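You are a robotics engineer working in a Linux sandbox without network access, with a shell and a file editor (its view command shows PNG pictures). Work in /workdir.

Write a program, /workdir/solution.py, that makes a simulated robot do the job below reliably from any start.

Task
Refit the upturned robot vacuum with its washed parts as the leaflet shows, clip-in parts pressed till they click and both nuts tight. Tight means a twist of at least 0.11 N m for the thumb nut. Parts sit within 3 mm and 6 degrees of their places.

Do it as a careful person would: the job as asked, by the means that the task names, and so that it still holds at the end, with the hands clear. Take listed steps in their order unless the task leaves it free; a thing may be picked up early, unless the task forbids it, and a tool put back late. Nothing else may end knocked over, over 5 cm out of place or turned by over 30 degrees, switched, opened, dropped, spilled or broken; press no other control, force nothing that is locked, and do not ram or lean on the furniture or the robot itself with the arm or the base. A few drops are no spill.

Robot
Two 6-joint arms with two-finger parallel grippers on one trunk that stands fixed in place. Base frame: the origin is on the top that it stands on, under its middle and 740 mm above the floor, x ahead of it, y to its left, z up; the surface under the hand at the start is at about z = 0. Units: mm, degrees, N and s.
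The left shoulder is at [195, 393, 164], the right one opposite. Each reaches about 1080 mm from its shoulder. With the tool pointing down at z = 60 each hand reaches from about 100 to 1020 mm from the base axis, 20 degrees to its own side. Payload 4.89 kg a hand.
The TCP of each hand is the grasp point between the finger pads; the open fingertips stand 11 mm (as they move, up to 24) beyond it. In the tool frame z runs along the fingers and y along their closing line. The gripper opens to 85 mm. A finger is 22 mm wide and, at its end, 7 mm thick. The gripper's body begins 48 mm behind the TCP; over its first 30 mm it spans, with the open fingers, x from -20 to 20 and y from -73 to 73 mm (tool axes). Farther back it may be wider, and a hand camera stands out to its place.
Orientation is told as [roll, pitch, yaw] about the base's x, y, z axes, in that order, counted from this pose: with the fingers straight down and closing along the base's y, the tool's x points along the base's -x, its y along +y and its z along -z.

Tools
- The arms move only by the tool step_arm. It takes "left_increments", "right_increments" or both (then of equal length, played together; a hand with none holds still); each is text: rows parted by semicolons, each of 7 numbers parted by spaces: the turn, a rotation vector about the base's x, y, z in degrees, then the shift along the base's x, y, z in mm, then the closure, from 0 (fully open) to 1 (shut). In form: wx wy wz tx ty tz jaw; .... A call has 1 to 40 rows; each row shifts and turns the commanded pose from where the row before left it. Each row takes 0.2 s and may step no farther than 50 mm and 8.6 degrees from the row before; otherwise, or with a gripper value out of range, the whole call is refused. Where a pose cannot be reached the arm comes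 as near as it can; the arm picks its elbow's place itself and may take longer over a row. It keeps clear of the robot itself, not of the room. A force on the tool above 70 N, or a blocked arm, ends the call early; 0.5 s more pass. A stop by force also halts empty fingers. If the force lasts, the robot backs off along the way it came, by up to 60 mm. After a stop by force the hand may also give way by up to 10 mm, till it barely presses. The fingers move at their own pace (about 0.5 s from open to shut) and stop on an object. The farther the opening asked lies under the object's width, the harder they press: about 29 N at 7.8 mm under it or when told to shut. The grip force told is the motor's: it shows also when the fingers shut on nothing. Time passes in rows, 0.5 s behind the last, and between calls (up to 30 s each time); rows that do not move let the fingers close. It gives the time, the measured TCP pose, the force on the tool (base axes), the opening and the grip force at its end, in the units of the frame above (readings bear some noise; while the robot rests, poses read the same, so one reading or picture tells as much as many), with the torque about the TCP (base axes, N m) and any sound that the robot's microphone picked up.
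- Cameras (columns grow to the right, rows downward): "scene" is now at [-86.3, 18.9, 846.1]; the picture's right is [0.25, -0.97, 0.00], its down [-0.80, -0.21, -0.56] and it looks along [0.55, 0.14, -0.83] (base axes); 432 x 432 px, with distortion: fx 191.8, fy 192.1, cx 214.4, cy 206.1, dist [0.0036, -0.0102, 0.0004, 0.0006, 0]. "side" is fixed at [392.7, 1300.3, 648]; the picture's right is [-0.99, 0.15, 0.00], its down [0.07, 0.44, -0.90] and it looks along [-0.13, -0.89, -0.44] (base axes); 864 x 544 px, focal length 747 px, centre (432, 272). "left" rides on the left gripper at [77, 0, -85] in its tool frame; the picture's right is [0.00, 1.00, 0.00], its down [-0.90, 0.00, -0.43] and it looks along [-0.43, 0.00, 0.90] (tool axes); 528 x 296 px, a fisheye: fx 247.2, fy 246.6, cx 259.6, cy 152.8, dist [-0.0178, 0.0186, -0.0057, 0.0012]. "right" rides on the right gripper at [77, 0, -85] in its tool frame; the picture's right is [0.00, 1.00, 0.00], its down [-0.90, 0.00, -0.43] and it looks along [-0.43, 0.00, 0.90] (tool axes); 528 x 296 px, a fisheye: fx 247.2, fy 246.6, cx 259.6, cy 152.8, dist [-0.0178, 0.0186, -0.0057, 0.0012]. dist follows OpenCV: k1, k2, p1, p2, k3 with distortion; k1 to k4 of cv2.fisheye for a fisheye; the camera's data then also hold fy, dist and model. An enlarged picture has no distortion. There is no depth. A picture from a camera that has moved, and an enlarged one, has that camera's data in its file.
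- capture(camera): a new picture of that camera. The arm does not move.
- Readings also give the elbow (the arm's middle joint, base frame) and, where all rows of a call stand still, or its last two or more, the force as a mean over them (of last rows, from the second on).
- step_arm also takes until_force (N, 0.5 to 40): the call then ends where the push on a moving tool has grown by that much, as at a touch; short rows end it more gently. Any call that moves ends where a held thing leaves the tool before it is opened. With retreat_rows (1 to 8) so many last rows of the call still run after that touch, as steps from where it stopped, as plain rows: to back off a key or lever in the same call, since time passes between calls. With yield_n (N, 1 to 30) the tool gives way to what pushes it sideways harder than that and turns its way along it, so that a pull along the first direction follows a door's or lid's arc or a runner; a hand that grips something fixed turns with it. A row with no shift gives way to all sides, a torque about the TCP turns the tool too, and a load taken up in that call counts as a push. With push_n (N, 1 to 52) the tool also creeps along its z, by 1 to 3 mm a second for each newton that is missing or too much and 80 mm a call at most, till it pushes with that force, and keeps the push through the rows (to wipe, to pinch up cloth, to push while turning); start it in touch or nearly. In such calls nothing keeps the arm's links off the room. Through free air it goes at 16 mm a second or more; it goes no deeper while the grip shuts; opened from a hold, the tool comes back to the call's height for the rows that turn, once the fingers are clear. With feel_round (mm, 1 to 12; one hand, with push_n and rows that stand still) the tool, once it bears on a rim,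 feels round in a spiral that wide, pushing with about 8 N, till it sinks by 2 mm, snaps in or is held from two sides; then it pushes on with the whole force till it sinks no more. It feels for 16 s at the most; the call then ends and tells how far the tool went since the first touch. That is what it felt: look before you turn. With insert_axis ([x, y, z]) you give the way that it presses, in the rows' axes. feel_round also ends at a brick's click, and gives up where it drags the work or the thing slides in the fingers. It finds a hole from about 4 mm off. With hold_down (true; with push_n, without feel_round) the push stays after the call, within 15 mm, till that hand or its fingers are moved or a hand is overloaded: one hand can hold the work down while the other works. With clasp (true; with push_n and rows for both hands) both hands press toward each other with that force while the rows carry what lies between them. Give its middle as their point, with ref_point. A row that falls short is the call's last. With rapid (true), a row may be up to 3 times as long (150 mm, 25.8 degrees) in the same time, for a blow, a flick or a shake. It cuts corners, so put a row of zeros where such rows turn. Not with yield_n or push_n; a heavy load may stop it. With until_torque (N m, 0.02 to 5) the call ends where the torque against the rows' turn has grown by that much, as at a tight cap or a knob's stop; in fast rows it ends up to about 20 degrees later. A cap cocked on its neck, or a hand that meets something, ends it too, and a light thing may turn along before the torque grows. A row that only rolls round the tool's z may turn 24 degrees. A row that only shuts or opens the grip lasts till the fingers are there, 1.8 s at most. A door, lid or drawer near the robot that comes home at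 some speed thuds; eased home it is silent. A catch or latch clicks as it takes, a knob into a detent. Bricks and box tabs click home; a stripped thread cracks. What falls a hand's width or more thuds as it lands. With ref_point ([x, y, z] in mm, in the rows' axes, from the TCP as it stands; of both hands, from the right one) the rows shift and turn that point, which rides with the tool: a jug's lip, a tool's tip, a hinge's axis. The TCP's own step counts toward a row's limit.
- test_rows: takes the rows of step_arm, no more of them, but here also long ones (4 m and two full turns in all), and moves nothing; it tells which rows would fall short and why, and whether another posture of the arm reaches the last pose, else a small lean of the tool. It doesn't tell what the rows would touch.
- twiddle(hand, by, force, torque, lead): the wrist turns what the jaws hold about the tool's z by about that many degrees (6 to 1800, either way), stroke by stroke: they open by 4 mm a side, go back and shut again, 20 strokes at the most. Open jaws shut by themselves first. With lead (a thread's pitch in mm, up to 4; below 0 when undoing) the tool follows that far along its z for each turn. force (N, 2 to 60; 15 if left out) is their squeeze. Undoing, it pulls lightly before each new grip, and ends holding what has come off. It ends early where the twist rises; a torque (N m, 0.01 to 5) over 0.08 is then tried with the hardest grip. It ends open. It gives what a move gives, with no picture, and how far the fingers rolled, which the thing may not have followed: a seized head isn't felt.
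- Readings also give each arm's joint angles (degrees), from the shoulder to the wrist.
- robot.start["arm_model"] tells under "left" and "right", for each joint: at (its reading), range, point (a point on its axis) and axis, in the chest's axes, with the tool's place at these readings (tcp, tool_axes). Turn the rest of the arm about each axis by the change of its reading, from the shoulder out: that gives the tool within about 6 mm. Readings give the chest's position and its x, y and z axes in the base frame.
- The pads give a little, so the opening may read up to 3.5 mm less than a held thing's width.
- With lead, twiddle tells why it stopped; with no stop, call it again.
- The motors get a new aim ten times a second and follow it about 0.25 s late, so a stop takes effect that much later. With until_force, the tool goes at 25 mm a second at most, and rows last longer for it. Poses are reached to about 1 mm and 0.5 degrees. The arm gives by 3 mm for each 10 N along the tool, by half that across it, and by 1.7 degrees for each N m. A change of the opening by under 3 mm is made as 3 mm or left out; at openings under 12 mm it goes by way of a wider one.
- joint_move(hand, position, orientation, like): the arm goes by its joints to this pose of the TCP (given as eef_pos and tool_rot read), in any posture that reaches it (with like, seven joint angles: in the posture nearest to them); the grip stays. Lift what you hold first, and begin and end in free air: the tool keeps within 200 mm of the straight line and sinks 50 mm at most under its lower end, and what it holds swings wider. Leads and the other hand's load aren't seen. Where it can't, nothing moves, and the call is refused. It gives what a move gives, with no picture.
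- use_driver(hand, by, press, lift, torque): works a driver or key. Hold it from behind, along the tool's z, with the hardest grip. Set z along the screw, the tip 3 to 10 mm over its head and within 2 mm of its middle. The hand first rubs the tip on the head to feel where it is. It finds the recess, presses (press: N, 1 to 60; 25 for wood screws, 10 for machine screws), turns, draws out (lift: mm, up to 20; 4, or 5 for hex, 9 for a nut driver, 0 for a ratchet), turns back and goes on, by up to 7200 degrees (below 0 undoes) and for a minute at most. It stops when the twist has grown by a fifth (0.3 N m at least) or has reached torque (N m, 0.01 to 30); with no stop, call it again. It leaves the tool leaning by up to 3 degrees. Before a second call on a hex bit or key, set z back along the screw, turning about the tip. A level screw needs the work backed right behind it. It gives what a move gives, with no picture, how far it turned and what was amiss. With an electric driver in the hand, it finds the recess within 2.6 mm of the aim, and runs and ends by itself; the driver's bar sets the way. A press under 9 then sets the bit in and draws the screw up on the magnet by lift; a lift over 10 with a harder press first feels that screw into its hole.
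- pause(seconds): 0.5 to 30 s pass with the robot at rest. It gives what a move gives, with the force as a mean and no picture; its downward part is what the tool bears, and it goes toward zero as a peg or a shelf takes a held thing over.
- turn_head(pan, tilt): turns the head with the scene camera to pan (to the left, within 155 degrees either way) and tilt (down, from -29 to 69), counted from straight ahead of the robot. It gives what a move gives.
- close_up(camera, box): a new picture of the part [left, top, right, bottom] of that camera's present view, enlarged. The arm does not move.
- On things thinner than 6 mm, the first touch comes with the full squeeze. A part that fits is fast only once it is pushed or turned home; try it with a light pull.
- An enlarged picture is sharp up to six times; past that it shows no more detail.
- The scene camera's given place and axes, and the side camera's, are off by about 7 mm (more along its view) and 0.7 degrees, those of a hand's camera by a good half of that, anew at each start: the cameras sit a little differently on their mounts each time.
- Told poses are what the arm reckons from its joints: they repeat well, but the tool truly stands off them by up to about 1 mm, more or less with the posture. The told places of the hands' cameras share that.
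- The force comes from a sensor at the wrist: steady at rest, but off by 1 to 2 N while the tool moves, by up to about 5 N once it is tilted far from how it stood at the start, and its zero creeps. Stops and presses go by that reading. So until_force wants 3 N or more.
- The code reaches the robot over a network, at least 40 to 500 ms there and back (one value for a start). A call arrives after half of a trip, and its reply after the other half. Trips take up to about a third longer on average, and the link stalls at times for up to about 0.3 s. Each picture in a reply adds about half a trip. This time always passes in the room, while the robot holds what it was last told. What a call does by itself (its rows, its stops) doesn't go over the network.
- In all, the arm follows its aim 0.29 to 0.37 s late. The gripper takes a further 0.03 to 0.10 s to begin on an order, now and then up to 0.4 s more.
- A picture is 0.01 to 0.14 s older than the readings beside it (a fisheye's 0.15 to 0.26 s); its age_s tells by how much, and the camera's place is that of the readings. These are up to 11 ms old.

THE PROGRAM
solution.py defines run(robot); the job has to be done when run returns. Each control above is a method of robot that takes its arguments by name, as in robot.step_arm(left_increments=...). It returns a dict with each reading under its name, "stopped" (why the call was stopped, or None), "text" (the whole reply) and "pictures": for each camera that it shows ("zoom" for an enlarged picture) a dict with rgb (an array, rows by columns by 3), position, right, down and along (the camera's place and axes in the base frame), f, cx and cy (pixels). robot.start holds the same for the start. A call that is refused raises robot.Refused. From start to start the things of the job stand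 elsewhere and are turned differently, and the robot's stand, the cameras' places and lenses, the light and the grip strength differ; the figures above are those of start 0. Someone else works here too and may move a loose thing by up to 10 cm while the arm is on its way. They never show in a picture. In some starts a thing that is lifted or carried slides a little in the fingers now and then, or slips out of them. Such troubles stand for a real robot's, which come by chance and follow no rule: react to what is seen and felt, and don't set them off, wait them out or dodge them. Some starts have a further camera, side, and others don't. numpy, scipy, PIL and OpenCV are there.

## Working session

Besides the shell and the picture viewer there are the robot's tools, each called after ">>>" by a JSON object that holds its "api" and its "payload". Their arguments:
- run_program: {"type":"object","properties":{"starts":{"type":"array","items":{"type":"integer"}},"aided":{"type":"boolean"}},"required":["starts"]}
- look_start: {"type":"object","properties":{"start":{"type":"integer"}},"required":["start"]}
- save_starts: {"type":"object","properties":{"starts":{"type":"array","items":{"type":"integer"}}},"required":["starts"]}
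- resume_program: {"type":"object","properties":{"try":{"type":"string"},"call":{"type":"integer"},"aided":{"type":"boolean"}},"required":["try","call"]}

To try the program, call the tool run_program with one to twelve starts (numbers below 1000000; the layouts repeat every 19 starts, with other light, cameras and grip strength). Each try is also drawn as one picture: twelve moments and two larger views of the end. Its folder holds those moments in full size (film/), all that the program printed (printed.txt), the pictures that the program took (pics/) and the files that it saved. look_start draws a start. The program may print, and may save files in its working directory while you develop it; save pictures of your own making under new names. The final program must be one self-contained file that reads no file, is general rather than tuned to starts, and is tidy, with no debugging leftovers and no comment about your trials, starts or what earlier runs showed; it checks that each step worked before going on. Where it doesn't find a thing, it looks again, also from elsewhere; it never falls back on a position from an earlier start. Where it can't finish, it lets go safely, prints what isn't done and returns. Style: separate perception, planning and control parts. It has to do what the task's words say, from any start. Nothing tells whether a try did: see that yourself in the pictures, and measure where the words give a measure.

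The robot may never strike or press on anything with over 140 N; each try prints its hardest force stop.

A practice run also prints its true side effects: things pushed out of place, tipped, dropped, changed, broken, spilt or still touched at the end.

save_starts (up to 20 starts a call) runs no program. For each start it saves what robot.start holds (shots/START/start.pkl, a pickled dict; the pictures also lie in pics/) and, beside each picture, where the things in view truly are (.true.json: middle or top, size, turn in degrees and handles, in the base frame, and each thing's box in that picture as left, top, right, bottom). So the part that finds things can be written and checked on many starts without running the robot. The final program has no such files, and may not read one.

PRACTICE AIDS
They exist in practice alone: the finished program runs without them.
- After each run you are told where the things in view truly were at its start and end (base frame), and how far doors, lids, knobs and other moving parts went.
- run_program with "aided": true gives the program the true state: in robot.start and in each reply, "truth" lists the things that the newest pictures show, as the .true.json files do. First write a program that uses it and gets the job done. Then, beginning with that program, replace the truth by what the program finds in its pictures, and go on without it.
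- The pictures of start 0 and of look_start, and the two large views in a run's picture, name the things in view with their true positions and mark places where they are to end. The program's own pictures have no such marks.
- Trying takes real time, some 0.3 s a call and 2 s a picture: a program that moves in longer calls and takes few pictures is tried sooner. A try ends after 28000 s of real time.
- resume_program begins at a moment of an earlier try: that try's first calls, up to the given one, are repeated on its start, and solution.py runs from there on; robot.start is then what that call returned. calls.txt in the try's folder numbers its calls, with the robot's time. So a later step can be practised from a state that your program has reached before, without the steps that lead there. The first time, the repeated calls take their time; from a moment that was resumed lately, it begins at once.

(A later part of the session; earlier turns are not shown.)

```bash
cd /workdir && ls && wc -l src/*.py && cat src/10_geometry.py src/20_models.py
```

```text
build.py
core.py
dbg.py
dev.py
ex1.py
ex10.py
ex11.py
ex12.py
ex2.py
ex3.py
ex4.py
ex5.py
ex6.py
ex7.py
ex8.py
ex9.py
fitall.py
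fitkind.py
fitparts.py
fitstud.py
fitvac.py
fitvac2.py
floors.py
geo.py
hooks.py
lib0.py
mont.py
mount0.pkl
pics
rimfit.py
run1.py
runs
shots
solution.py
src
src_v1
start0
steps.py
t_bias.py
t_search.py
tab.py
tab2.py
vac.pkl
vac2.pkl
  218 src/10_geometry.py
  190 src/20_models.py
  272 src/30_perception.py
  119 src/40_planning.py
  190 src/50_control.py
  164 src/55_scout.py
  223 src/60_job.py
 1376 total
"""Refits the upturned robot vacuum with its washed parts, in the leaflet's order.

Units are mm, degrees and N. Poses are 4 x 4 matrices. The vacuum's frame stands on the table
under its middle, with x toward the castor; a part's frame is under its middle, turned as fitted.
"""
from dataclasses import dataclass
from functools import cached_property

import cv2
import numpy as np
from scipy.spatial.transform import Rotation

# ======================================================================================
# Geometry
# ======================================================================================

X, Y, Z = np.eye(3)


def unit(v):
    return v / np.maximum(np.linalg.norm(v, axis=-1, keepdims=True), 1e-12)


def twist(six):
    """The pose given by a shift and a rotation vector."""
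    pose = np.eye(4)
    pose[:3, :3] = cv2.Rodrigues(np.radians(np.asarray(six[3:], float)))[0]
    pose[:3, 3] = six[:3]
    return pose


def shift(x=0.0, y=0.0, z=0.0):
    return twist([x, y, z, 0, 0, 0])


def spin(axis, degrees):
    return twist([0, 0, 0, *(axis * degrees)])


def invert(pose):
    return np.linalg.inv(pose)


def carry(pose, points):
    return points @ pose[:3, :3].T + pose[:3, 3]


def difference(a, b):
    """Shift and rotation vector, in the common frame's axes, that lead from pose a to pose b."""
    turn = Rotation.from_matrix(b[:3, :3] @ a[:3, :3].T).as_rotvec(degrees=True)
    return np.r_[b[:3, 3] - a[:3, 3], turn]


def stepped(pose, six):
    """The pose shifted, and turned about its own origin, in the common frame's axes."""
    result = twist([0, 0, 0, *six[3:]]) @ pose
    result[:3, 3] = pose[:3, 3] + six[:3]
    return result


def raised(pose, height):
    return shift(z=height) @ pose


def heading(pose):
    return np.degrees(np.arctan2(pose[1, 0], pose[0, 0]))


def tilt(pose):
    return np.degrees(np.arccos(np.clip(pose[2, 2], -1, 1)))


def wrap(angle, period=360):
    return (angle + period / 2) % period - period / 2


def level(pose):
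    return shift(*pose[:3, 3]) @ spin(Z, heading(pose))


class Shape:
    """Boxes, drums and balls, with points on the edges that show in a picture."""

    def __init__(self):
        self.edges, self.boxes, self.drums, self.balls, self.spots = [], [], [], [], []

    def _edge(self, points, tangent, face1, face2, rounding, weight):
        ones = np.ones((len(points), 1))
        self.edges.append(np.hstack([points, ones * tangent, ones * face1, ones * face2,
                                     ones * rounding, ones * weight]))

    def line(self, a, b, face1, face2, rounding=0.0, weight=1.0):
        a, b = np.array(a, float), np.array(b, float)
        count = int(np.clip(np.linalg.norm(b - a) / 3, 4, 20))
        along = (np.arange(count)[:, None] + 1) / (count + 1)
        self._edge(a + along * (b - a), unit(b - a), face1, face2, rounding, weight)
        return self

    def rim(self, x, y, z, size_x, size_y):
        """The upper edge of a rectangular pocket."""
        a, b = size_x / 2, size_y / 2
        for k in (1, -1):
            self.line([x + k * a, y - b, z], [x + k * a, y + b, z], Z, -k * X)
            self.line([x - a, y + k * b, z], [x + a, y + k * b, z], Z, -k * Y)
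        return self

    def circle(self, centre, axis, radius, up=1, out=1, weight=1.0):
        u = unit(np.cross(axis, [0.3, 0.5, 0.8]))
        angles = np.linspace(0, 2 * np.pi, int(np.clip(2.5 * radius, 16, 160)), endpoint=False)[:, None]
        radial = np.cos(angles) * u + np.sin(angles) * np.cross(axis, u)
        self._edge(centre + radius * radial, np.cross(axis, radial), axis * up, radial * out, 0, weight)
        return self

    def block(self, low, high):
        """A box that hides things but has no edges of its own."""
        low, high = np.array(low, float), np.array(high, float)
        self.boxes.append((np.minimum(low, high), np.maximum(low, high)))
        return self

    def box(self, x, y, size_x, size_y, bottom, top, rounding=0.8, foot=0.4):
        centre, half = np.array([x, y, (bottom + top) / 2]), np.array([size_x, size_y, top - bottom]) / 2
        self.block(centre - half, centre + half)
        core = np.diag(half - rounding)
        for i, j, k in ((0, 1, 2), (1, 2, 0), (2, 0, 1)):
            for a, b in ((1, 1), (1, -1), (-1, 1), (-1, -1)):
                offset = a * core[j] + b * core[k]
                weight = foot if offset[2] < 0 else 1.0
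                if weight:
                    self.line(centre + offset - core[i], centre + offset + core[i],
                              a * np.eye(3)[j], b * np.eye(3)[k], rounding, weight)
        return self

    def drum(self, centre, axis, radius, start, end, weights=(0.4, 1.0), side=1.0):
        centre = np.array(centre, float)
        self.drums.append((centre, axis, radius, start, end, side))
        for place, up, weight in zip((start, end), (-1, 1), weights):
            if weight:
                self.circle(centre + place * axis, axis, radius, up, 1, weight)
        return self

    def ball(self, centre, radius):
        self.balls.append((np.array(centre, float), radius))
        return self

    def paint(self, colour, points):
        """Notes points at which the shape shows a colour."""
        self.spots.append((colour, np.array(points, float)))
        return self

    def add(self, other, offset, above, weight):
        """Joins another shape to this one; only its edges above a height are kept."""
        edges = np.vstack(other.edges)
        edges[:, :3] += offset
        edges[:, 13] *= weight
        self.edges.append(edges[edges[:, 2] > above])
        self.boxes += [(low + offset, high + offset) for low, high in other.boxes]
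        self.drums += [(centre + offset, *rest, weight * side) for centre, *rest, side in other.drums]
        self.balls += [(centre + offset, radius) for centre, radius in other.balls]
        return self

    @property
    def radius(self):
        return np.linalg.norm(np.vstack(self.edges)[:, :2], axis=1).max()

    def hides(self, points, eye, margin=-0.35):
        """Which points lie behind the shape, grown by the margin, as seen from the eye."""
        ray, hidden = eye - points, np.zeros(len(points), bool)
        with np.errstate(all="ignore"):
            for low, high in self.boxes:
                a, b = (low - margin - points) / ray, (high + margin - points) / ray
                enter, leave = np.minimum(a, b).max(1), np.maximum(a, b).min(1)
                hidden |= (leave > enter) & (leave > 0) & (enter < 1)
            for centre, axis, radius, start, end, _ in self.drums:
                height, rise = (points - centre) @ axis, ray @ axis
                p, d = points - centre - np.outer(height, axis), ray - np.outer(rise, axis)
                dd, pd = (d * d).sum(1), (p * d).sum(1)
                root = np.sqrt(pd ** 2 - dd * ((p * p).sum(1) - (radius + margin) ** 2))
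                a, b = (start - margin - height) / rise, (end + margin - height) / rise
                enter = np.maximum((-pd - root) / dd, np.minimum(a, b))
                leave = np.minimum((-pd + root) / dd, np.maximum(a, b))
                hidden |= (leave > enter) & (leave > 0) & (enter < 1)
            for centre, radius in self.balls:
                p = points - centre
                dd, pd = (ray * ray).sum(1), (p * ray).sum(1)
                hidden |= np.sqrt(pd ** 2 - dd * ((p * p).sum(1) - (radius + margin) ** 2)) > pd
        return hidden

    def outline(self, eye):
        """Points, tangents and weights of the edges and silhouettes seen from the eye."""
        edges = np.vstack(self.edges)
        core, tangent, face1, face2 = (edges[:, i:i + 3] for i in (0, 3, 6, 9))
        sight, corner = unit(eye - core), unit(face1 + face2)
        facing1, facing2 = (sight * face1).sum(1), (sight * face2).sum(1)
        across = unit(np.cross(tangent, sight))
        across *= np.sign((across * corner).sum(1))[:, None]
        crease = (facing1 > 0) & (facing2 > 0)
        points = [core + edges[:, 12:13] * np.where(crease[:, None], corner, across)]
        tangents = [tangent]
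        weights = [edges[:, 13] * np.where(crease, 0.6, 1.0) * (np.maximum(facing1, facing2) > 0.1)]
        for centre, axis, radius, start, end, weight in self.drums:
            toward = eye - centre - ((eye - centre) @ axis) * axis
            cosine, toward = radius / max(np.linalg.norm(toward), 1e-6), unit(toward)
            count = int(np.clip((end - start) / 2, 3, 24))
            along = np.linspace(start, end, count + 2)[1:-1, None] * axis
            for side in (1, -1) if cosine < 0.6 else ():
                radial = cosine * toward + side * np.sqrt(1 - cosine ** 2) * np.cross(axis, toward)
                points.append(centre + radius * radial + along)
                tangents.append(np.tile(axis, (count, 1)))
                weights.append(np.full(count, weight))
        for centre, radius in self.balls:
            cosine, toward = radius / np.linalg.norm(eye - centre), unit(eye - centre)
            ring = Shape().circle(centre + radius * cosine * toward, toward, radius * np.sqrt(1 - cosine ** 2))
            points.append(ring.edges[0][:, :3])
            tangents.append(ring.edges[0][:, 3:6])
            weights.append(ring.edges[0][:, 13])
        points, tangents, weights = np.vstack(points), np.vstack(tangents), np.concatenate(weights)
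        seen = (weights > 0) & ~self.hides(points, eye)
        return points[seen], tangents[seen], weights[seen]
# ======================================================================================
# The vacuum, its parts and the leaflet's order
# ======================================================================================

TRAY, TOP, LEDGE = 4.3, 66.0, 62.0      # heights of a tray's floor, the vacuum's underside and its ledges
ORIGIN = (0, 0, 0)

# Colours as logarithms against the grey of the bench: brightness, red over green, blue over green.
DARK, WHITE, PALE = (-0.9, 0.0, 0.08), (0.15, 0.07, 0.0), (0.25, 0.05, -0.05)
BLUE, NAVY, SLATE = (-0.1, -0.12, 0.4), (-0.45, -0.5, 0.42), (-0.3, -0.1, 0.1)
GREEN, TEAL, YELLOW = (-0.4, -0.7, -0.55), (-0.6, -0.9, -0.05), (-0.35, 0.12, -1.2)
ORANGE, RED = (-0.35, 0.6, -0.8), (-0.65, 1.2, -0.3)


def grid(xs, ys, z):
    return [(x, y, z) for x in xs for y in ys]


def wreath(radius, z, count=8):
    angles = np.linspace(0, 2 * np.pi, count, endpoint=False)
    return np.c_[radius * np.cos(angles), radius * np.sin(angles), np.full(count, z)]


def vacuum_shape():
    shape = Shape().circle(TOP * Z, Z, 151.9, weight=0.4)
    shape.rim(-94, 0, TOP, 55.4, 115.4).rim(-94, 0, LEDGE, 45.4, 105.4)
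    shape.rim(78, 0, TOP, 49.4, 85.4).rim(78, 0, LEDGE, 37.4, 71.4)
    shape.rim(0, 0, TOP, 93.4, 153.4).rim(127, 0, TOP, 11, 11)
    for k in (1, -1):
        shape.rim(21 * k, 0, LEDGE, 30.2, 129.4).rim(0, 112 * k, TOP, 77.4, 35.4)
        shape.rim(-79, 97 * k, TOP, 11, 11).rim(122.2, 35 * k, TOP + 0.3, 11.7, 18)
        shape.drum((89, 89 * k, 0), Z, 4, TOP, 91, (0.4, 0))
    return shape


def battery_shape():
    shape = Shape().box(0, 0, 36, 70, 0, 35.5).box(0, 0, 6, 28, 34.5, 48, foot=0)
    return shape.paint(BLUE, grid((-12, 12), (-28, -20, 20, 28), 35.5))


def cover_shape():
    return Shape().box(0, 0, 48, 84, 0, 16).paint(DARK, grid((-18, 0, 18), (-35, 0, 35), 16))


def roller_shape(colour):
    shape = Shape().drum((0, 0, 14.2), Y, 14.15, -58, 58, (0.7, 0.7)).drum((0, 0, 14.2), Y, 7.7, -64, 64, (0.7, 0.7))
    return shape.paint(colour, grid((-5, 5), (-46, -23, 0, 23, 46), 26))


def guard_shape():
    shape = Shape()
    for k in (1, -1):
        shape.box(42 * k, 0, 8, 152, 0, 13.5).box(0, 72 * k, 92, 8, 0, 13.5)
    return shape.paint(TEAL, grid((-42, 42), (-55, -20, 20, 55), 13.5) + grid((-25, 25), (-72, 72), 13.5))


def drive_shape():
    shape = Shape().box(0, 0, 76, 34, 0, 27.3)
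    shape.drum((0, 0, 25.2), Y, 26.3, -7, 7, (0.3, 0.3), 0.3).drum((0, 0, 25.2), Y, 16, -9.1, 9.1, (1, 1), 0)
    return shape.paint(DARK, grid((-32, 32), (-12, 0, 12), 27.3) + [(0, 0, 51)])


def cup_shape():
    shape = Shape().box(0, 0, 44, 104, 0, 36.8).rim(0, 0, 36.8, 38.4, 98.4)
    shape.box(0, 0, 38, 6, 35.4, 53.6, foot=0)
    return shape.paint(SLATE, grid((-10, 10), (-40, -20, 20, 40), 36.8))


def filter_shape(colour, width=36):
    return Shape().box(0, 0, width, 44, 0, 48.5).paint(colour, grid((-12, 0, 12), (-19.5, 19.5), 48.5))


def lid_shape():
    return Shape().box(0, 0, 54, 114, 0, 19.5).paint(RED, grid((-22, 22), (-48, -16, 16, 48), 19.5))


def castor_shape():
    shape = Shape().drum(ORIGIN, Z, 14, 16.2, 27, (0.7, 0.7)).ball((0, 0, 29.2), 10.8)
    return shape.paint(WHITE, wreath(4, 39.6)).paint(DARK, wreath(12.7, 27))


def brush_shape():
    shape = Shape().drum(ORIGIN, Z, 13, 0, 14.5).circle(14.5 * Z, Z, 4.7, out=-1)
    for angle in (0, 120, 240):
        arm = spin(Z, angle)
        for k in (1, -1):
            shape.line(*carry(arm, np.array([[22, 2 * k, 3], [36, 4 * k, 3]])), Z, Z, weight=0.5)
        shape.paint(DARK, carry(arm, np.array([[28, 0, 3], [33, 0, 3]])))
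    return shape.paint(ORANGE, wreath(9, 14.5))


def nut_shape():
    shape = Shape().drum(ORIGIN, Z, 12.55, 0, 12, (0.7, 1)).circle(12 * Z, Z, 4.4, out=-1, weight=0.7)
    return shape.paint(DARK, np.vstack([wreath(8, 12), wreath(1, 12, 3)]))


def disc_shape():
    shape = Shape().drum(ORIGIN, Z, 26, 17.25, 25.25, (0.7, 1)).drum(ORIGIN, Z, 9, 25.25, 31.7, (0.3, 0.3), 0.3)
    return shape.paint(WHITE, wreath(20, 25.25))


def pad_shape():
    shape = Shape().drum(ORIGIN, Z, 27, 4, 8.5, (1, 1)).drum(ORIGIN, Z, 24, 0, 11.6, (0, 0.3), 0)
    return shape.circle(11.6 * Z, Z, 9.8, out=-1).paint(NAVY, wreath(18, 12))


def hand_shape(opening):
    """The fingers, in the tool's frame."""
    shape, half, tip = Shape(), opening / 2, fingertip(opening)
    for k in (1, -1):
        shape.block((-11, k * half, tip - 38), (11, k * (half + 7), tip))
        shape.block((-11, k * (half + 5), tip - 38), (11, k * (half + 14), tip - 9))
        shape.block((-14, k * (half + 5), -50), (14, k * (half + 26), tip - 30))
        shape.block((-20, 0, -80), (20, k * 73, tip - 52))
    return shape


def fingertip(opening):
    """How far the fingertips stand beyond the TCP."""
    return np.interp(opening, (0, 10, 25, 40, 55, 70, 85), (24.1, 24.3, 23.8, 22.7, 20.1, 16.5, 11.0))


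@dataclass(frozen=True)
class Touch:
    """Where the fingertips go on a part."""
    tip: tuple          # in the part's frame
    turn: float         # of the closing line, from the part's y
    width: float        # between the pads


@dataclass(frozen=True, eq=False)
class Kind:
    name: str
    shape: Shape
    period: float           # the turn that brings the part onto itself; 0 if it is round
    grip: Touch
    push: Touch             # to press it home after letting go
    entry: float = TOP      # height of its foot when it meets its guide
    clip: float = 0         # over so much of the way to its seat a clip resists
    floor: float = TOP      # the fingertips stay above this
    soft: bool = False
    leans: tuple = (0, 15, 30)
    turns: tuple = (0, 90, -90)     # of a round part's grip at its seat

    def squeezed(self, width):
        """Its shape between pads that stand this far apart."""
        return filter_shape(YELLOW, width) if self.soft else self.shape


BATTERY = Kind("battery pack", battery_shape(), 180, Touch((0, 0, 37), 90, 6), Touch((0, 0, 35.5), 90, 14), floor=55)
COVER = Kind("battery cover", cover_shape(), 180, Touch((0, 0, 6), 90, 48), Touch((0, 0, 16), 0, 20), clip=3)
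GREEN_ROLLER, ORANGE_ROLLER = (
    Kind(name, roller_shape(colour), 180, Touch((0, 0, 9), 90, 28), Touch((0, 0, 28.3), 0, 30), LEDGE, floor=LEDGE)
    for name, colour in (("green roller", GREEN), ("orange roller", ORANGE)))
GUARD = Kind("roller guard", guard_shape(), 180, Touch((0, 72, 5.5), 0, 8), Touch((0, 0, 13.5), 90, 77), clip=2)
DRIVE = Kind("drive module", drive_shape(), 180, Touch((0, 0, 28.8), 0, 18), Touch((0, 0, 27.3), 0, 22), clip=17)
CUP = Kind("dust cup", cup_shape(), 180, Touch((0, 0, 38.3), 0, 6), Touch((0, 0, 53.6), 0, 0), floor=55)
PLEATED, FOAM = (
    Kind(name, filter_shape(colour), 180, Touch((0, 0, 40.5), 90, 36), Touch((0, 0, 48.5), 0, 8), 77.5, soft=soft)
    for name, colour, soft in (("pleated filter", PALE, False), ("foam filter", YELLOW, True)))
LID = Kind("dust lid", lid_shape(), 180, Touch((0, 0, 7), 90, 54), Touch((0, 0, 19.5), 90, 32), clip=4.5)
CASTOR = Kind("castor", castor_shape(), 0, Touch((0, 0, 18.4), 0, 28), Touch((0, 0, 40), 0, 0), clip=3, leans=(0,))
BRUSH = Kind("side brush", brush_shape(), 120, Touch((0, 0, 6.5), 0, 26), Touch((0, 0, 14.5), 0, 12), 92, leans=(0,))
NUT = Kind("thumb nut", nut_shape(), 0, Touch((0, 0, 2.5), 0, 25), Touch((0, 0, 12), 0, 10), 92, leans=(0,))
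DISC = Kind("mop disc", disc_shape(), 0, Touch((0, 0, 26.3), 0, 18), Touch((0, 0, 25.25), 0, 24), clip=3, leans=(0,))
PAD = Kind("mop pad", pad_shape(), 0, Touch((0, 0, 2), 0, 54), Touch((0, 0, 11.6), 90, 28), 82,
           leans=(0,), turns=(90, -90))

LEAFLET = (     # each part with its seat in the vacuum's frame
    (BATTERY, (78, 0, 24)),
    (COVER, (78, 0, LEDGE)),
    (GREEN_ROLLER, (-21, 0, 48.5)),
    (ORANGE_ROLLER, (21, 0, 48.5)),
    (GUARD, (0, 0, LEDGE)),
    (DRIVE, (0, -112, 39.4)),
    (DRIVE, (0, 112, 39.4)),
    (CUP, (-94, 0, 24)),
    (PLEATED, (-94, -26, 27)),
    (FOAM, (-94, 26, 27)),
    (LID, (-94, 0, LEDGE)),
    (CASTOR, (127, 0, 49.6)),
    (BRUSH, (89, -89, TOP)),
    (BRUSH, (89, 89, TOP)),
    (NUT, (89, -89, 80.5)),
    (NUT, (89, 89, 80.5)),
    (DISC, (-79, -97, 48.75)),
    (DISC, (-79, 97, 48.75)),
    (PAD, (-79, -97, 74)),
    (PAD, (-79, 97, 74)),
)
```

```bash
cd /workdir && cat src/30_perception.py src/40_planning.py
```

```text
# ======================================================================================
# Perception
# ======================================================================================

DIRECTIONS = 8      # edge directions told apart in a search
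RESTING = np.array([20, 20, 0.6, 0.2, 0.2, 10])     # how far a resting thing may be from a first guess
FINE = (2, 1.2, 0.8, 0.8)       # how far edges are looked for, step by step, round a good guess


def camera_pose(picture):
    pose = np.eye(4)
    u, _, vt = np.linalg.svd(np.array([picture["right"], picture["down"], picture["along"]]).T)
    pose[:3, :3], pose[:3, 3] = u @ vt, picture["position"]
    return pose


@dataclass
class Fit:
    pose: np.ndarray
    support: float      # share of the outline in view that shows as edges
    amount: float       # number of outline points that do
    colour: float = 1.0

    @property
    def quality(self):
        return self.support * np.sqrt(self.colour) * min(1.0, self.amount / 20)


class View:
    """An enlarged picture from a hand's camera."""

    def __init__(self, picture, mount, distance, blockers):
        self.told = camera_pose(picture)
        self.camera = self.told @ twist(mount)
        self.focal, self.centre = picture["f"], np.array([picture["cx"], picture["cy"]]) - 0.5
        self.image = cv2.GaussianBlur(picture["rgb"].astype(np.float32), (0, 0), 0.8)
        self.size = np.array(self.image.shape[1::-1])
        self.scale = self.focal / distance
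        self.blockers = list(blockers)      # shapes, with their poses, that stand before the camera
        self._likeness = {}

    @property
    def eye(self):
        return self.camera[:3, 3]

    def pixels(self, points):
        """Where points given in the camera's frame show."""
        return points[..., :2] / np.maximum(points[..., 2:], 1.0) * self.focal + self.centre

    def inside(self, pixels, margin=5):
        return ((pixels > margin) & (pixels < self.size - 1 - margin)).all(-1)

    def free(self, points):
        """Which points of the room are in the picture and not behind a blocker."""
        seen = self.inside(self.pixels(carry(invert(self.camera), points)))
        for shape, pose in self.blockers:
            back = invert(pose)
            seen &= ~shape.hides(carry(back, points), carry(back, self.eye), 1.2)
        return seen

    def outline(self, shape, pose):
        points, tangents, weights = shape.outline(carry(invert(pose), self.eye))
        seen = self.free(carry(pose, points))
        return points[seen], tangents[seen], weights[seen]

    def normals(self, points, tangents):
        """Directions in the picture across edges that are given in the camera's frame."""
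        return unit(self.pixels(points + 0.1 * tangents) - self.pixels(points))[:, ::-1] * [1, -1]

    def edges_near(self, pixels, normals, reach):
        """The likeliest edge within reach across each pixel, and its contrast."""
        steps = np.arange(-np.ceil(reach) - 1, np.ceil(reach) + 1.1, 0.5)
        across = pixels[:, None] + normals[:, None] * steps[:, None]
        profile = 0
        for along in (-3, -1.5, 0, 1.5, 3):
            at = (across + along * normals[:, None, ::-1] * [1, -1]).astype(np.float32)
            profile = profile + cv2.remap(self.image, at[..., 0], at[..., 1], cv2.INTER_LINEAR,
                                          borderMode=cv2.BORDER_REPLICATE) / 5
        slope = np.linalg.norm(profile[:, 2:] - profile[:, :-2], axis=2)
        before, here, after = slope[:, :-2], slope[:, 1:-1], slope[:, 2:]
        contrast = here / (profile[:, 2:-2].mean(2) + 25) * ((here > before) & (here >= after))
        best = (np.sqrt(contrast) * np.exp(-0.5 * (steps[2:-2] / (0.6 * reach)) ** 2)).argmax(1)
        at = np.arange(len(best)), best
        between = 0.25 * (before[at] - after[at]) / np.minimum(before[at] - 2 * here[at] + after[at], -1e-6)
        return pixels + normals * (steps[2:-2][best] + np.clip(between, -0.5, 0.5))[:, None], contrast[at]

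    @cached_property
    def ridges(self):
        """For each direction, how surely an edge runs close by."""
        light = self.image.mean(2, keepdims=True) + 25
        du, dv = (cv2.Sobel(self.image, cv2.CV_32F, a, 1 - a) / (8 * light) for a in (1, 0))
        field = cv2.GaussianBlur(np.dstack([(du * du - dv * dv).sum(2), (2 * du * dv).sum(2)]), (0, 0), 0.8)
        power = np.linalg.norm(field, axis=2) + 1e-9
        strength = power / (power + 0.03 ** 2) * (power / cv2.dilate(power, np.ones((3, 3)))) ** 4
        width = 2 * int(round(1.2 * self.scale)) + 1
        kernel = cv2.getStructuringElement(cv2.MORPH_ELLIPSE, (width, width))
        layers = []
        for angle in np.arange(DIRECTIONS) * 2 * np.pi / DIRECTIONS:
            agreement = np.maximum(field @ np.float32([np.cos(angle), np.sin(angle)]) / power, 0) ** 3
            layers.append(cv2.GaussianBlur(cv2.dilate(strength * agreement, kernel), (0, 0), 0.6 * self.scale))
        return np.array(layers)

    @cached_property
    def tone(self):
        """Brightness, red over green and blue over green, all against the picture's grey."""
        logs = np.log(cv2.GaussianBlur(self.image, (0, 0), 1.0) + 8)
        sample = logs[::4, ::4].reshape(-1, 3)
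        logs -= np.median(sample[sample.min(1) >= np.percentile(sample.min(1), 45)], axis=0)
        return np.dstack([logs.mean(2), logs[..., 0] - logs[..., 1], logs[..., 2] - logs[..., 1]])

    def likeness(self, colour):
        if colour not in self._likeness:
            leeway = 0.1 + 0.3 * np.hypot(*colour[1:])
            gap = (self.tone - colour) / (0.4, leeway, leeway)
            self._likeness[colour] = np.exp(-0.5 * (gap ** 2).sum(2))
        return self._likeness[colour]

    def sample(self, layers, which, points, offsets):
        """Values of the layers where the points show after each offset; all in the camera's frame."""
        x, y, z = (np.float32(points[:, i]) + np.float32(offsets[:, i, None]) for i in range(3))
        z = np.float32(self.focal) / np.maximum(z, 1)
        u = np.clip(x * z + np.float32(self.centre[0] + 0.5), 0, self.size[0] - 1).astype(np.int32)
        v = np.clip(y * z + np.float32(self.centre[1] + 0.5), 0, self.size[1] - 1).astype(np.int32)
        return layers.ravel()[(which * self.size[1] + v) * self.size[0] + u]

    def colour_match(self, shape, pose, offsets=np.zeros((1, 3))):
        """How well the shape's colours show at the pose, shifted by each offset."""
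        back, values = invert(self.camera), []
        for colour, spots in shape.spots:
            points = carry(pose, spots)
            if len(offsets) == 1:
                points = points[self.free(points)]
            values.append(self.sample(self.likeness(colour), 0, carry(back, points), offsets @ back[:3, :3].T))
        values = np.hstack(values + [np.full((len(offsets), 1), 0.8)])
        return values.mean(1)

    def match(self, shape, pose, offsets, masked=False):
        """How well the shape shows at the pose, shifted by each offset."""
        points, tangents, weights = (self.outline(shape, pose) if masked
                                     else shape.outline(carry(invert(pose), self.eye)))
        if len(points) < 8:
            return np.zeros(len(offsets))
        some = np.linspace(0, len(points) - 1, min(len(points), 80)).astype(int)
        back = invert(self.camera)
        seen = back @ pose
        points, weights = carry(seen, points[some]), weights[some]
        normals = self.normals(points, tangents[some] @ seen[:3, :3].T)
        which = np.round(np.arctan2(normals[:, 1], normals[:, 0]) * DIRECTIONS / np.pi).astype(int) % DIRECTIONS
        edges = self.sample(self.ridges, which, points, offsets @ back[:3, :3].T) @ weights / weights.sum()
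        return edges * np.sqrt(self.colour_match(shape, pose, offsets))


class Trace:
    """A shape's outline, paired with the edges found near it in one view."""

    def __init__(self, view, shape, pose, reach):
        self.view = view
        self.points, tangents, self.weights = view.outline(shape, pose)
        self.count = self.weights.sum()
        if not len(self.points):
            self.found = self.normals = np.zeros((0, 2))
            self.scale = 1.0
            return
        seen = invert(view.camera) @ pose
        points = carry(seen, self.points)
        self.scale = view.focal / np.median(points[:, 2])
        self.normals = view.normals(points, tangents @ seen[:3, :3].T)
        self.found, contrast = view.edges_near(view.pixels(points), self.normals, max(2.0, reach * self.scale))
        self.weights = self.weights * np.clip((contrast - 0.015) / 0.03, 0, 1)

    def misfit(self, seen):
        """Distances in mm from the outline to its edges, for a pose in the camera's frame."""
        return ((self.view.pixels(carry(seen, self.points)) - self.found) * self.normals).sum(1) / self.scale

    def fit(self, pose):
        close = np.abs(self.misfit(invert(self.view.camera) @ pose)) < 0.35 + 0.6 / self.scale
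        amount = (self.weights * close).sum()
        return Fit(pose, amount / max(self.count, 1e-6), amount)


def adjust(traces, seen_from, values, spreads, reach):
    """One robust least-squares step; seen_from(values) gives each trace's pose in its camera's frame."""
    def misfit(v):
        return np.concatenate([trace.misfit(pose) for trace, pose in zip(traces, seen_from(v))])

    start = misfit(values)
    slopes = np.array([(misfit(values + 1e-3 * e) - start) / 1e-3 for e in np.eye(len(values))]).T
    trust = np.concatenate([trace.weights for trace in traces]) / 0.4 ** 2
    step = np.zeros(len(values))
    for _ in range(4):
        weights = trust / (1 + ((start + slopes @ step) / max(0.15, 0.25 * reach)) ** 2)
        step = -np.linalg.solve(slopes.T @ (slopes * weights[:, None]) + np.diag(1 / spreads ** 2),
                                slopes.T @ (weights * start) + values / spreads ** 2)
    return values + step


def refine(view, shape, guess, spreads=RESTING, frame=None, reaches=(3, 2, 1.2, 0.8), start=None):
    """Fits the shape's pose to the picture's edges. The spreads count in the axes of the frame."""
    frame = shift(*guess[:3, 3]) if frame is None else frame
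    rest, back = invert(frame) @ guess, invert(view.camera)
    values = np.zeros(6) if start is None else difference(np.eye(4), invert(frame) @ start @ invert(rest))
    for reach in reaches:
        trace = Trace(view, shape, frame @ twist(values) @ rest, reach)
        values = adjust([trace], lambda v: [back @ frame @ twist(v) @ rest], values, spreads, reach)
    fit = trace.fit(frame @ twist(values) @ rest)
    fit.colour = view.colour_match(shape, fit.pose)[0]
    return fit


def peaks(found, count, apart, pose_of=lambda item: item):
    """The best of the scored items, no two closer than the given distance."""
    best = []
    for _, item in sorted(found, key=lambda pair: -pair[0]):
        if all(np.linalg.norm(pose_of(item)[:3, 3] - pose_of(other)[:3, 3]) > apart for other in best):
            best.append(item)
            if len(best) == count:
                break
    return best


def search(view, shape, period, centre, span, count=5, yaw=0.0):
    """Fits of a shape that rests on the level of the centre, within the span round it; best first."""
    pitch, tile = 2.5, 80
    steps = np.arange(-tile / 2, tile / 2, pitch)
    offsets = np.array(grid(steps, steps, 0))
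    turns = yaw + np.linspace(0, period, int(np.radians(period) * shape.radius / 3.5) + 1, endpoint=False)
    tiles = np.arange(-np.ceil(span / tile - 0.5), np.ceil(span / tile - 0.5) + 1) * tile
    found = []
    for middle in centre + np.array(grid(tiles, tiles, 0)):
        pixels = view.pixels(carry(invert(view.camera), middle + offsets))
        some = offsets[view.inside(pixels) & (np.abs(middle + offsets - centre).max(1) <= span)]
        for turn in turns if len(some) > 1 else ():
            pose = shift(*middle) @ spin(Z, turn)
            scores = view.match(shape, pose, some)
            found += [(scores[i], shift(*some[i]) @ pose) for i in np.argsort(-scores)[:3 if period else 60]]
    fits = [refine(view, shape, pose) for pose in peaks(found, 12, 6)]
    return peaks([(fit.quality, fit) for fit in fits], count, 18, lambda fit: fit.pose)


def calibrate(views, poses, shape):
    """A camera's error on its mount, from views of the vacuum and its pose in each of them."""
    told, vacuum = [view.told for view in views], raised(level(poses[0]), -poses[0][2, 3])
    spreads = np.r_[[5, 5, 5, 0.6, 0.6, 0.6], [20, 20, 0.5, 0.05, 0.05, 5],
                    np.tile([0.4, 0.4, 0.4, 0.08, 0.08, 0.08], len(views))]

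    def seen_from(v):
        return [invert(stepped(camera @ twist(v[:6]), v[12 + 6 * i:18 + 6 * i])) @ stepped(vacuum, v[6:12])
                for i, camera in enumerate(told)]

    traces = [Trace(view, shape, pose, 0.8) for view, pose in zip(views, poses)]
    values = np.zeros(len(spreads))
    for reach in (40, 10, 3, 1, 0.6, 0.6):
        values = adjust(traces, seen_from, values, spreads, reach)
    strays = np.abs(values[12:]).reshape(-1, 6)[:, :3].max()
    return values[:6], level(stepped(vacuum, values[6:12])), strays


def fit_in_fingers(view, shape, expected, pinch, start=None):
    """Fits a part that may slide and swing between the pads; pinch is the tool's frame at the fingertips."""
    return refine(view, shape, expected, np.array([8, 0.6, 8, 0.8, 15, 0.8]), pinch, FINE, start)


def search_in_fingers(view, shape, expected, pinch):
    """The same for a part that has slid far. Of two poses that look alike, the nearer one is taken."""
    offsets = np.array([(x, 0, z) for x in np.arange(-14, 15, 1.5) for z in np.arange(-4, 20, 1.5)]) @ pinch[:3, :3].T
    found = []
    for turn in range(-60, 61, 3):
        pose = pinch @ spin(Y, turn) @ invert(pinch) @ expected
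        scores = view.match(shape, pose, offsets, masked=True)
        found.append((scores.max(), shift(*offsets[scores.argmax()]) @ pose))
    fits = [fit_in_fingers(view, shape, expected, pinch, start) for start in [expected] + peaks(found, 6, 1.0)]
    return max(fits, key=lambda fit: fit.support - 0.003 * np.abs(difference(expected, fit.pose)).max())
# ======================================================================================
# Planning
# ======================================================================================

DOWN = spin(Y, 180)     # the tool with its fingers straight down, closing along y
CLEAR = 112.0           # fingers and parts travel with their lowest point this high
LOOKOUT = 72.0          # a part is looked at from this high over its grip
FEET = {"left": np.array([60, 420]), "right": np.array([60, -420])}     # where the arms stand


def tool_pose(position, yaw=0.0, lean=0.0):
    """A lean tips the wrist away from the camera's side."""
    return shift(*position) @ spin(Z, yaw) @ spin(Y, lean) @ DOWN


def tool_yaw(pose):
    return np.degrees(np.arctan2(-pose[0, 1], pose[1, 1]))


def touching(touch, turn=0.0, lean=0.0):
    """The tool's pose, in a part's frame, that puts the fingertips at their place."""
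    corner = 11 * abs(np.sin(np.radians(lean)))
    return tool_pose(touch.tip + corner * Z, touch.turn + turn, lean) @ shift(z=-fingertip(touch.width))


def symmetries(kind, pose):
    """The poses in which the part looks as it does in this one."""
    return [pose @ spin(Z, turn) for turn in np.arange(0, 360, kind.period or 30)]


def awkwardness(tool):
    """Grows with the tool's lean and as the camera swings away from the robot's side."""
    lean = np.degrees(np.arccos(np.clip(-tool[2, 2], -1, 1)))
    return lean + 0.05 * abs(tool_yaw(tool)) + 10 * (abs(tool_yaw(tool)) > 110)


def tool_choices(kind, touch, pose):
    """Pairs of a part's pose and the tool's pose in its frame, the easiest first."""
    choices = {}
    for part in symmetries(kind, pose):
        for flip in (0, 180):
            for lean in kind.leans:
                hold = touching(touch, flip, lean)
                choices.setdefault(tuple(np.round(part @ hold, 2).ravel()), (part, hold))
    return sorted(choices.values(), key=lambda pair: awkwardness(pair[0] @ pair[1]))


def seat_choices(kind, seat, held):
    """Poses of a held part at its seat, the easiest first; held is its pose in the tool's frame."""
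    if kind.period:
        choices = symmetries(kind, seat)
    else:
        choices = [seat @ spin(Z, turn - tool_yaw(invert(held))) for turn in kind.turns]
    return sorted(choices, key=lambda pose: awkwardness(pose @ invert(held)))


def dragging_choices(kind, pose):
    """Tool poses that put the fingertips on top of a flat part, the easiest first."""
    point = carry(pose, np.array([8, 0, kind.push.tip[2]]))
    return [touching(Touch(point + offset * Y, yaw, 14), 0, lean)
            for offset in (0, -15) for lean in (15, 30) for yaw in (-45, -30, -60, 0)]


def turned_like(kind, pose, other):
    """Of the poses in which the part looks the same, the one turned most like the other pose."""
    gap = heading(other) - heading(pose)
    return pose @ spin(Z, gap - wrap(gap, kind.period) if kind.period else gap)


def centred(tool, part, hold):
    """Where a part ends up when fingers shut on it: in their middle and square to them."""
    slack = (invert(tool) @ part @ hold)[:3, 3]
    return tool @ shift(slack[0], 0, slack[2]) @ invert(hold)


def hovering(kind, goal, held):
    """The tool's pose from which the camera sees a held part and its seat."""
    tool = goal @ invert(held)
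    return shift(*20 * unit(-tool[:3, 0] * [1, 1, 0])) @ raised(tool, max(CLEAR, kind.entry + 40) - goal[2, 3])


def lowest_tip(tool, opening):
    return carry(tool, np.array(grid((-11, 11), (0,), fingertip(opening))))[:, 2].min()


def sides_by_ease(point):
    """Both sides; the right one comes first unless only the left hand gets there upright."""
    upright = {side: 255 < np.linalg.norm(point[:2] - foot) < 870 for side, foot in FEET.items()}
    return ("left", "right") if upright["left"] and not upright["right"] else ("right", "left")


def straight(start, goal, stride, swing, middle_yaw):
    """Poses on the way to the goal; the tool's yaw stays within half a turn of the middle yaw."""
    yaws = [middle_yaw + wrap(tool_yaw(pose) - middle_yaw) for pose in (start, goal)]
    first, last = (stepped(pose, np.r_[0, 0, 0, 0, 0, -yaw]) for pose, yaw in zip((start, goal), yaws))
    change = difference(first, last)
    turn = np.hypot(yaws[1] - yaws[0], np.linalg.norm(change[3:]))
    count = int(np.ceil(max(np.linalg.norm(change[:3]) / stride, turn / swing, 1)))
    return [stepped(stepped(first, t * change), np.r_[0, 0, 0, 0, 0, yaws[0] + t * (yaws[1] - yaws[0])])
            for t in np.arange(1, count + 1) / count]


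def over_and_down(start, goal, hang):
    """Corners of a way that crosses above everything; hang is how far things reach below the TCP."""
    height = CLEAR + hang
    if np.linalg.norm(goal[:2, 3] - start[:2, 3]) < 8 and np.abs(difference(start, goal)[3:]).max() < 8:
        return [goal]
    up, over = (raised(pose, max(0.0, height - pose[2, 3])) for pose in (start, goal))
    return [pose for pose, low in ((up, start), (over, goal)) if low[2, 3] < height] + [goal]


def tool_by_joints(model, chest, joints):
    """The tool's pose for these joint angles."""
    pose = np.eye(4)
    for angle, at, point, axis in zip(joints, model["at"], model["point"], model["axis"]):
        pose = pose @ shift(*point) @ spin(np.array(axis), angle - at) @ invert(shift(*point))
    tool = shift(*model["tcp"])
    tool[:3, :3] = Rotation.from_matrix(np.array(model["tool_axes"]).T).as_matrix()
    return shift(*chest) @ pose @ tool
```

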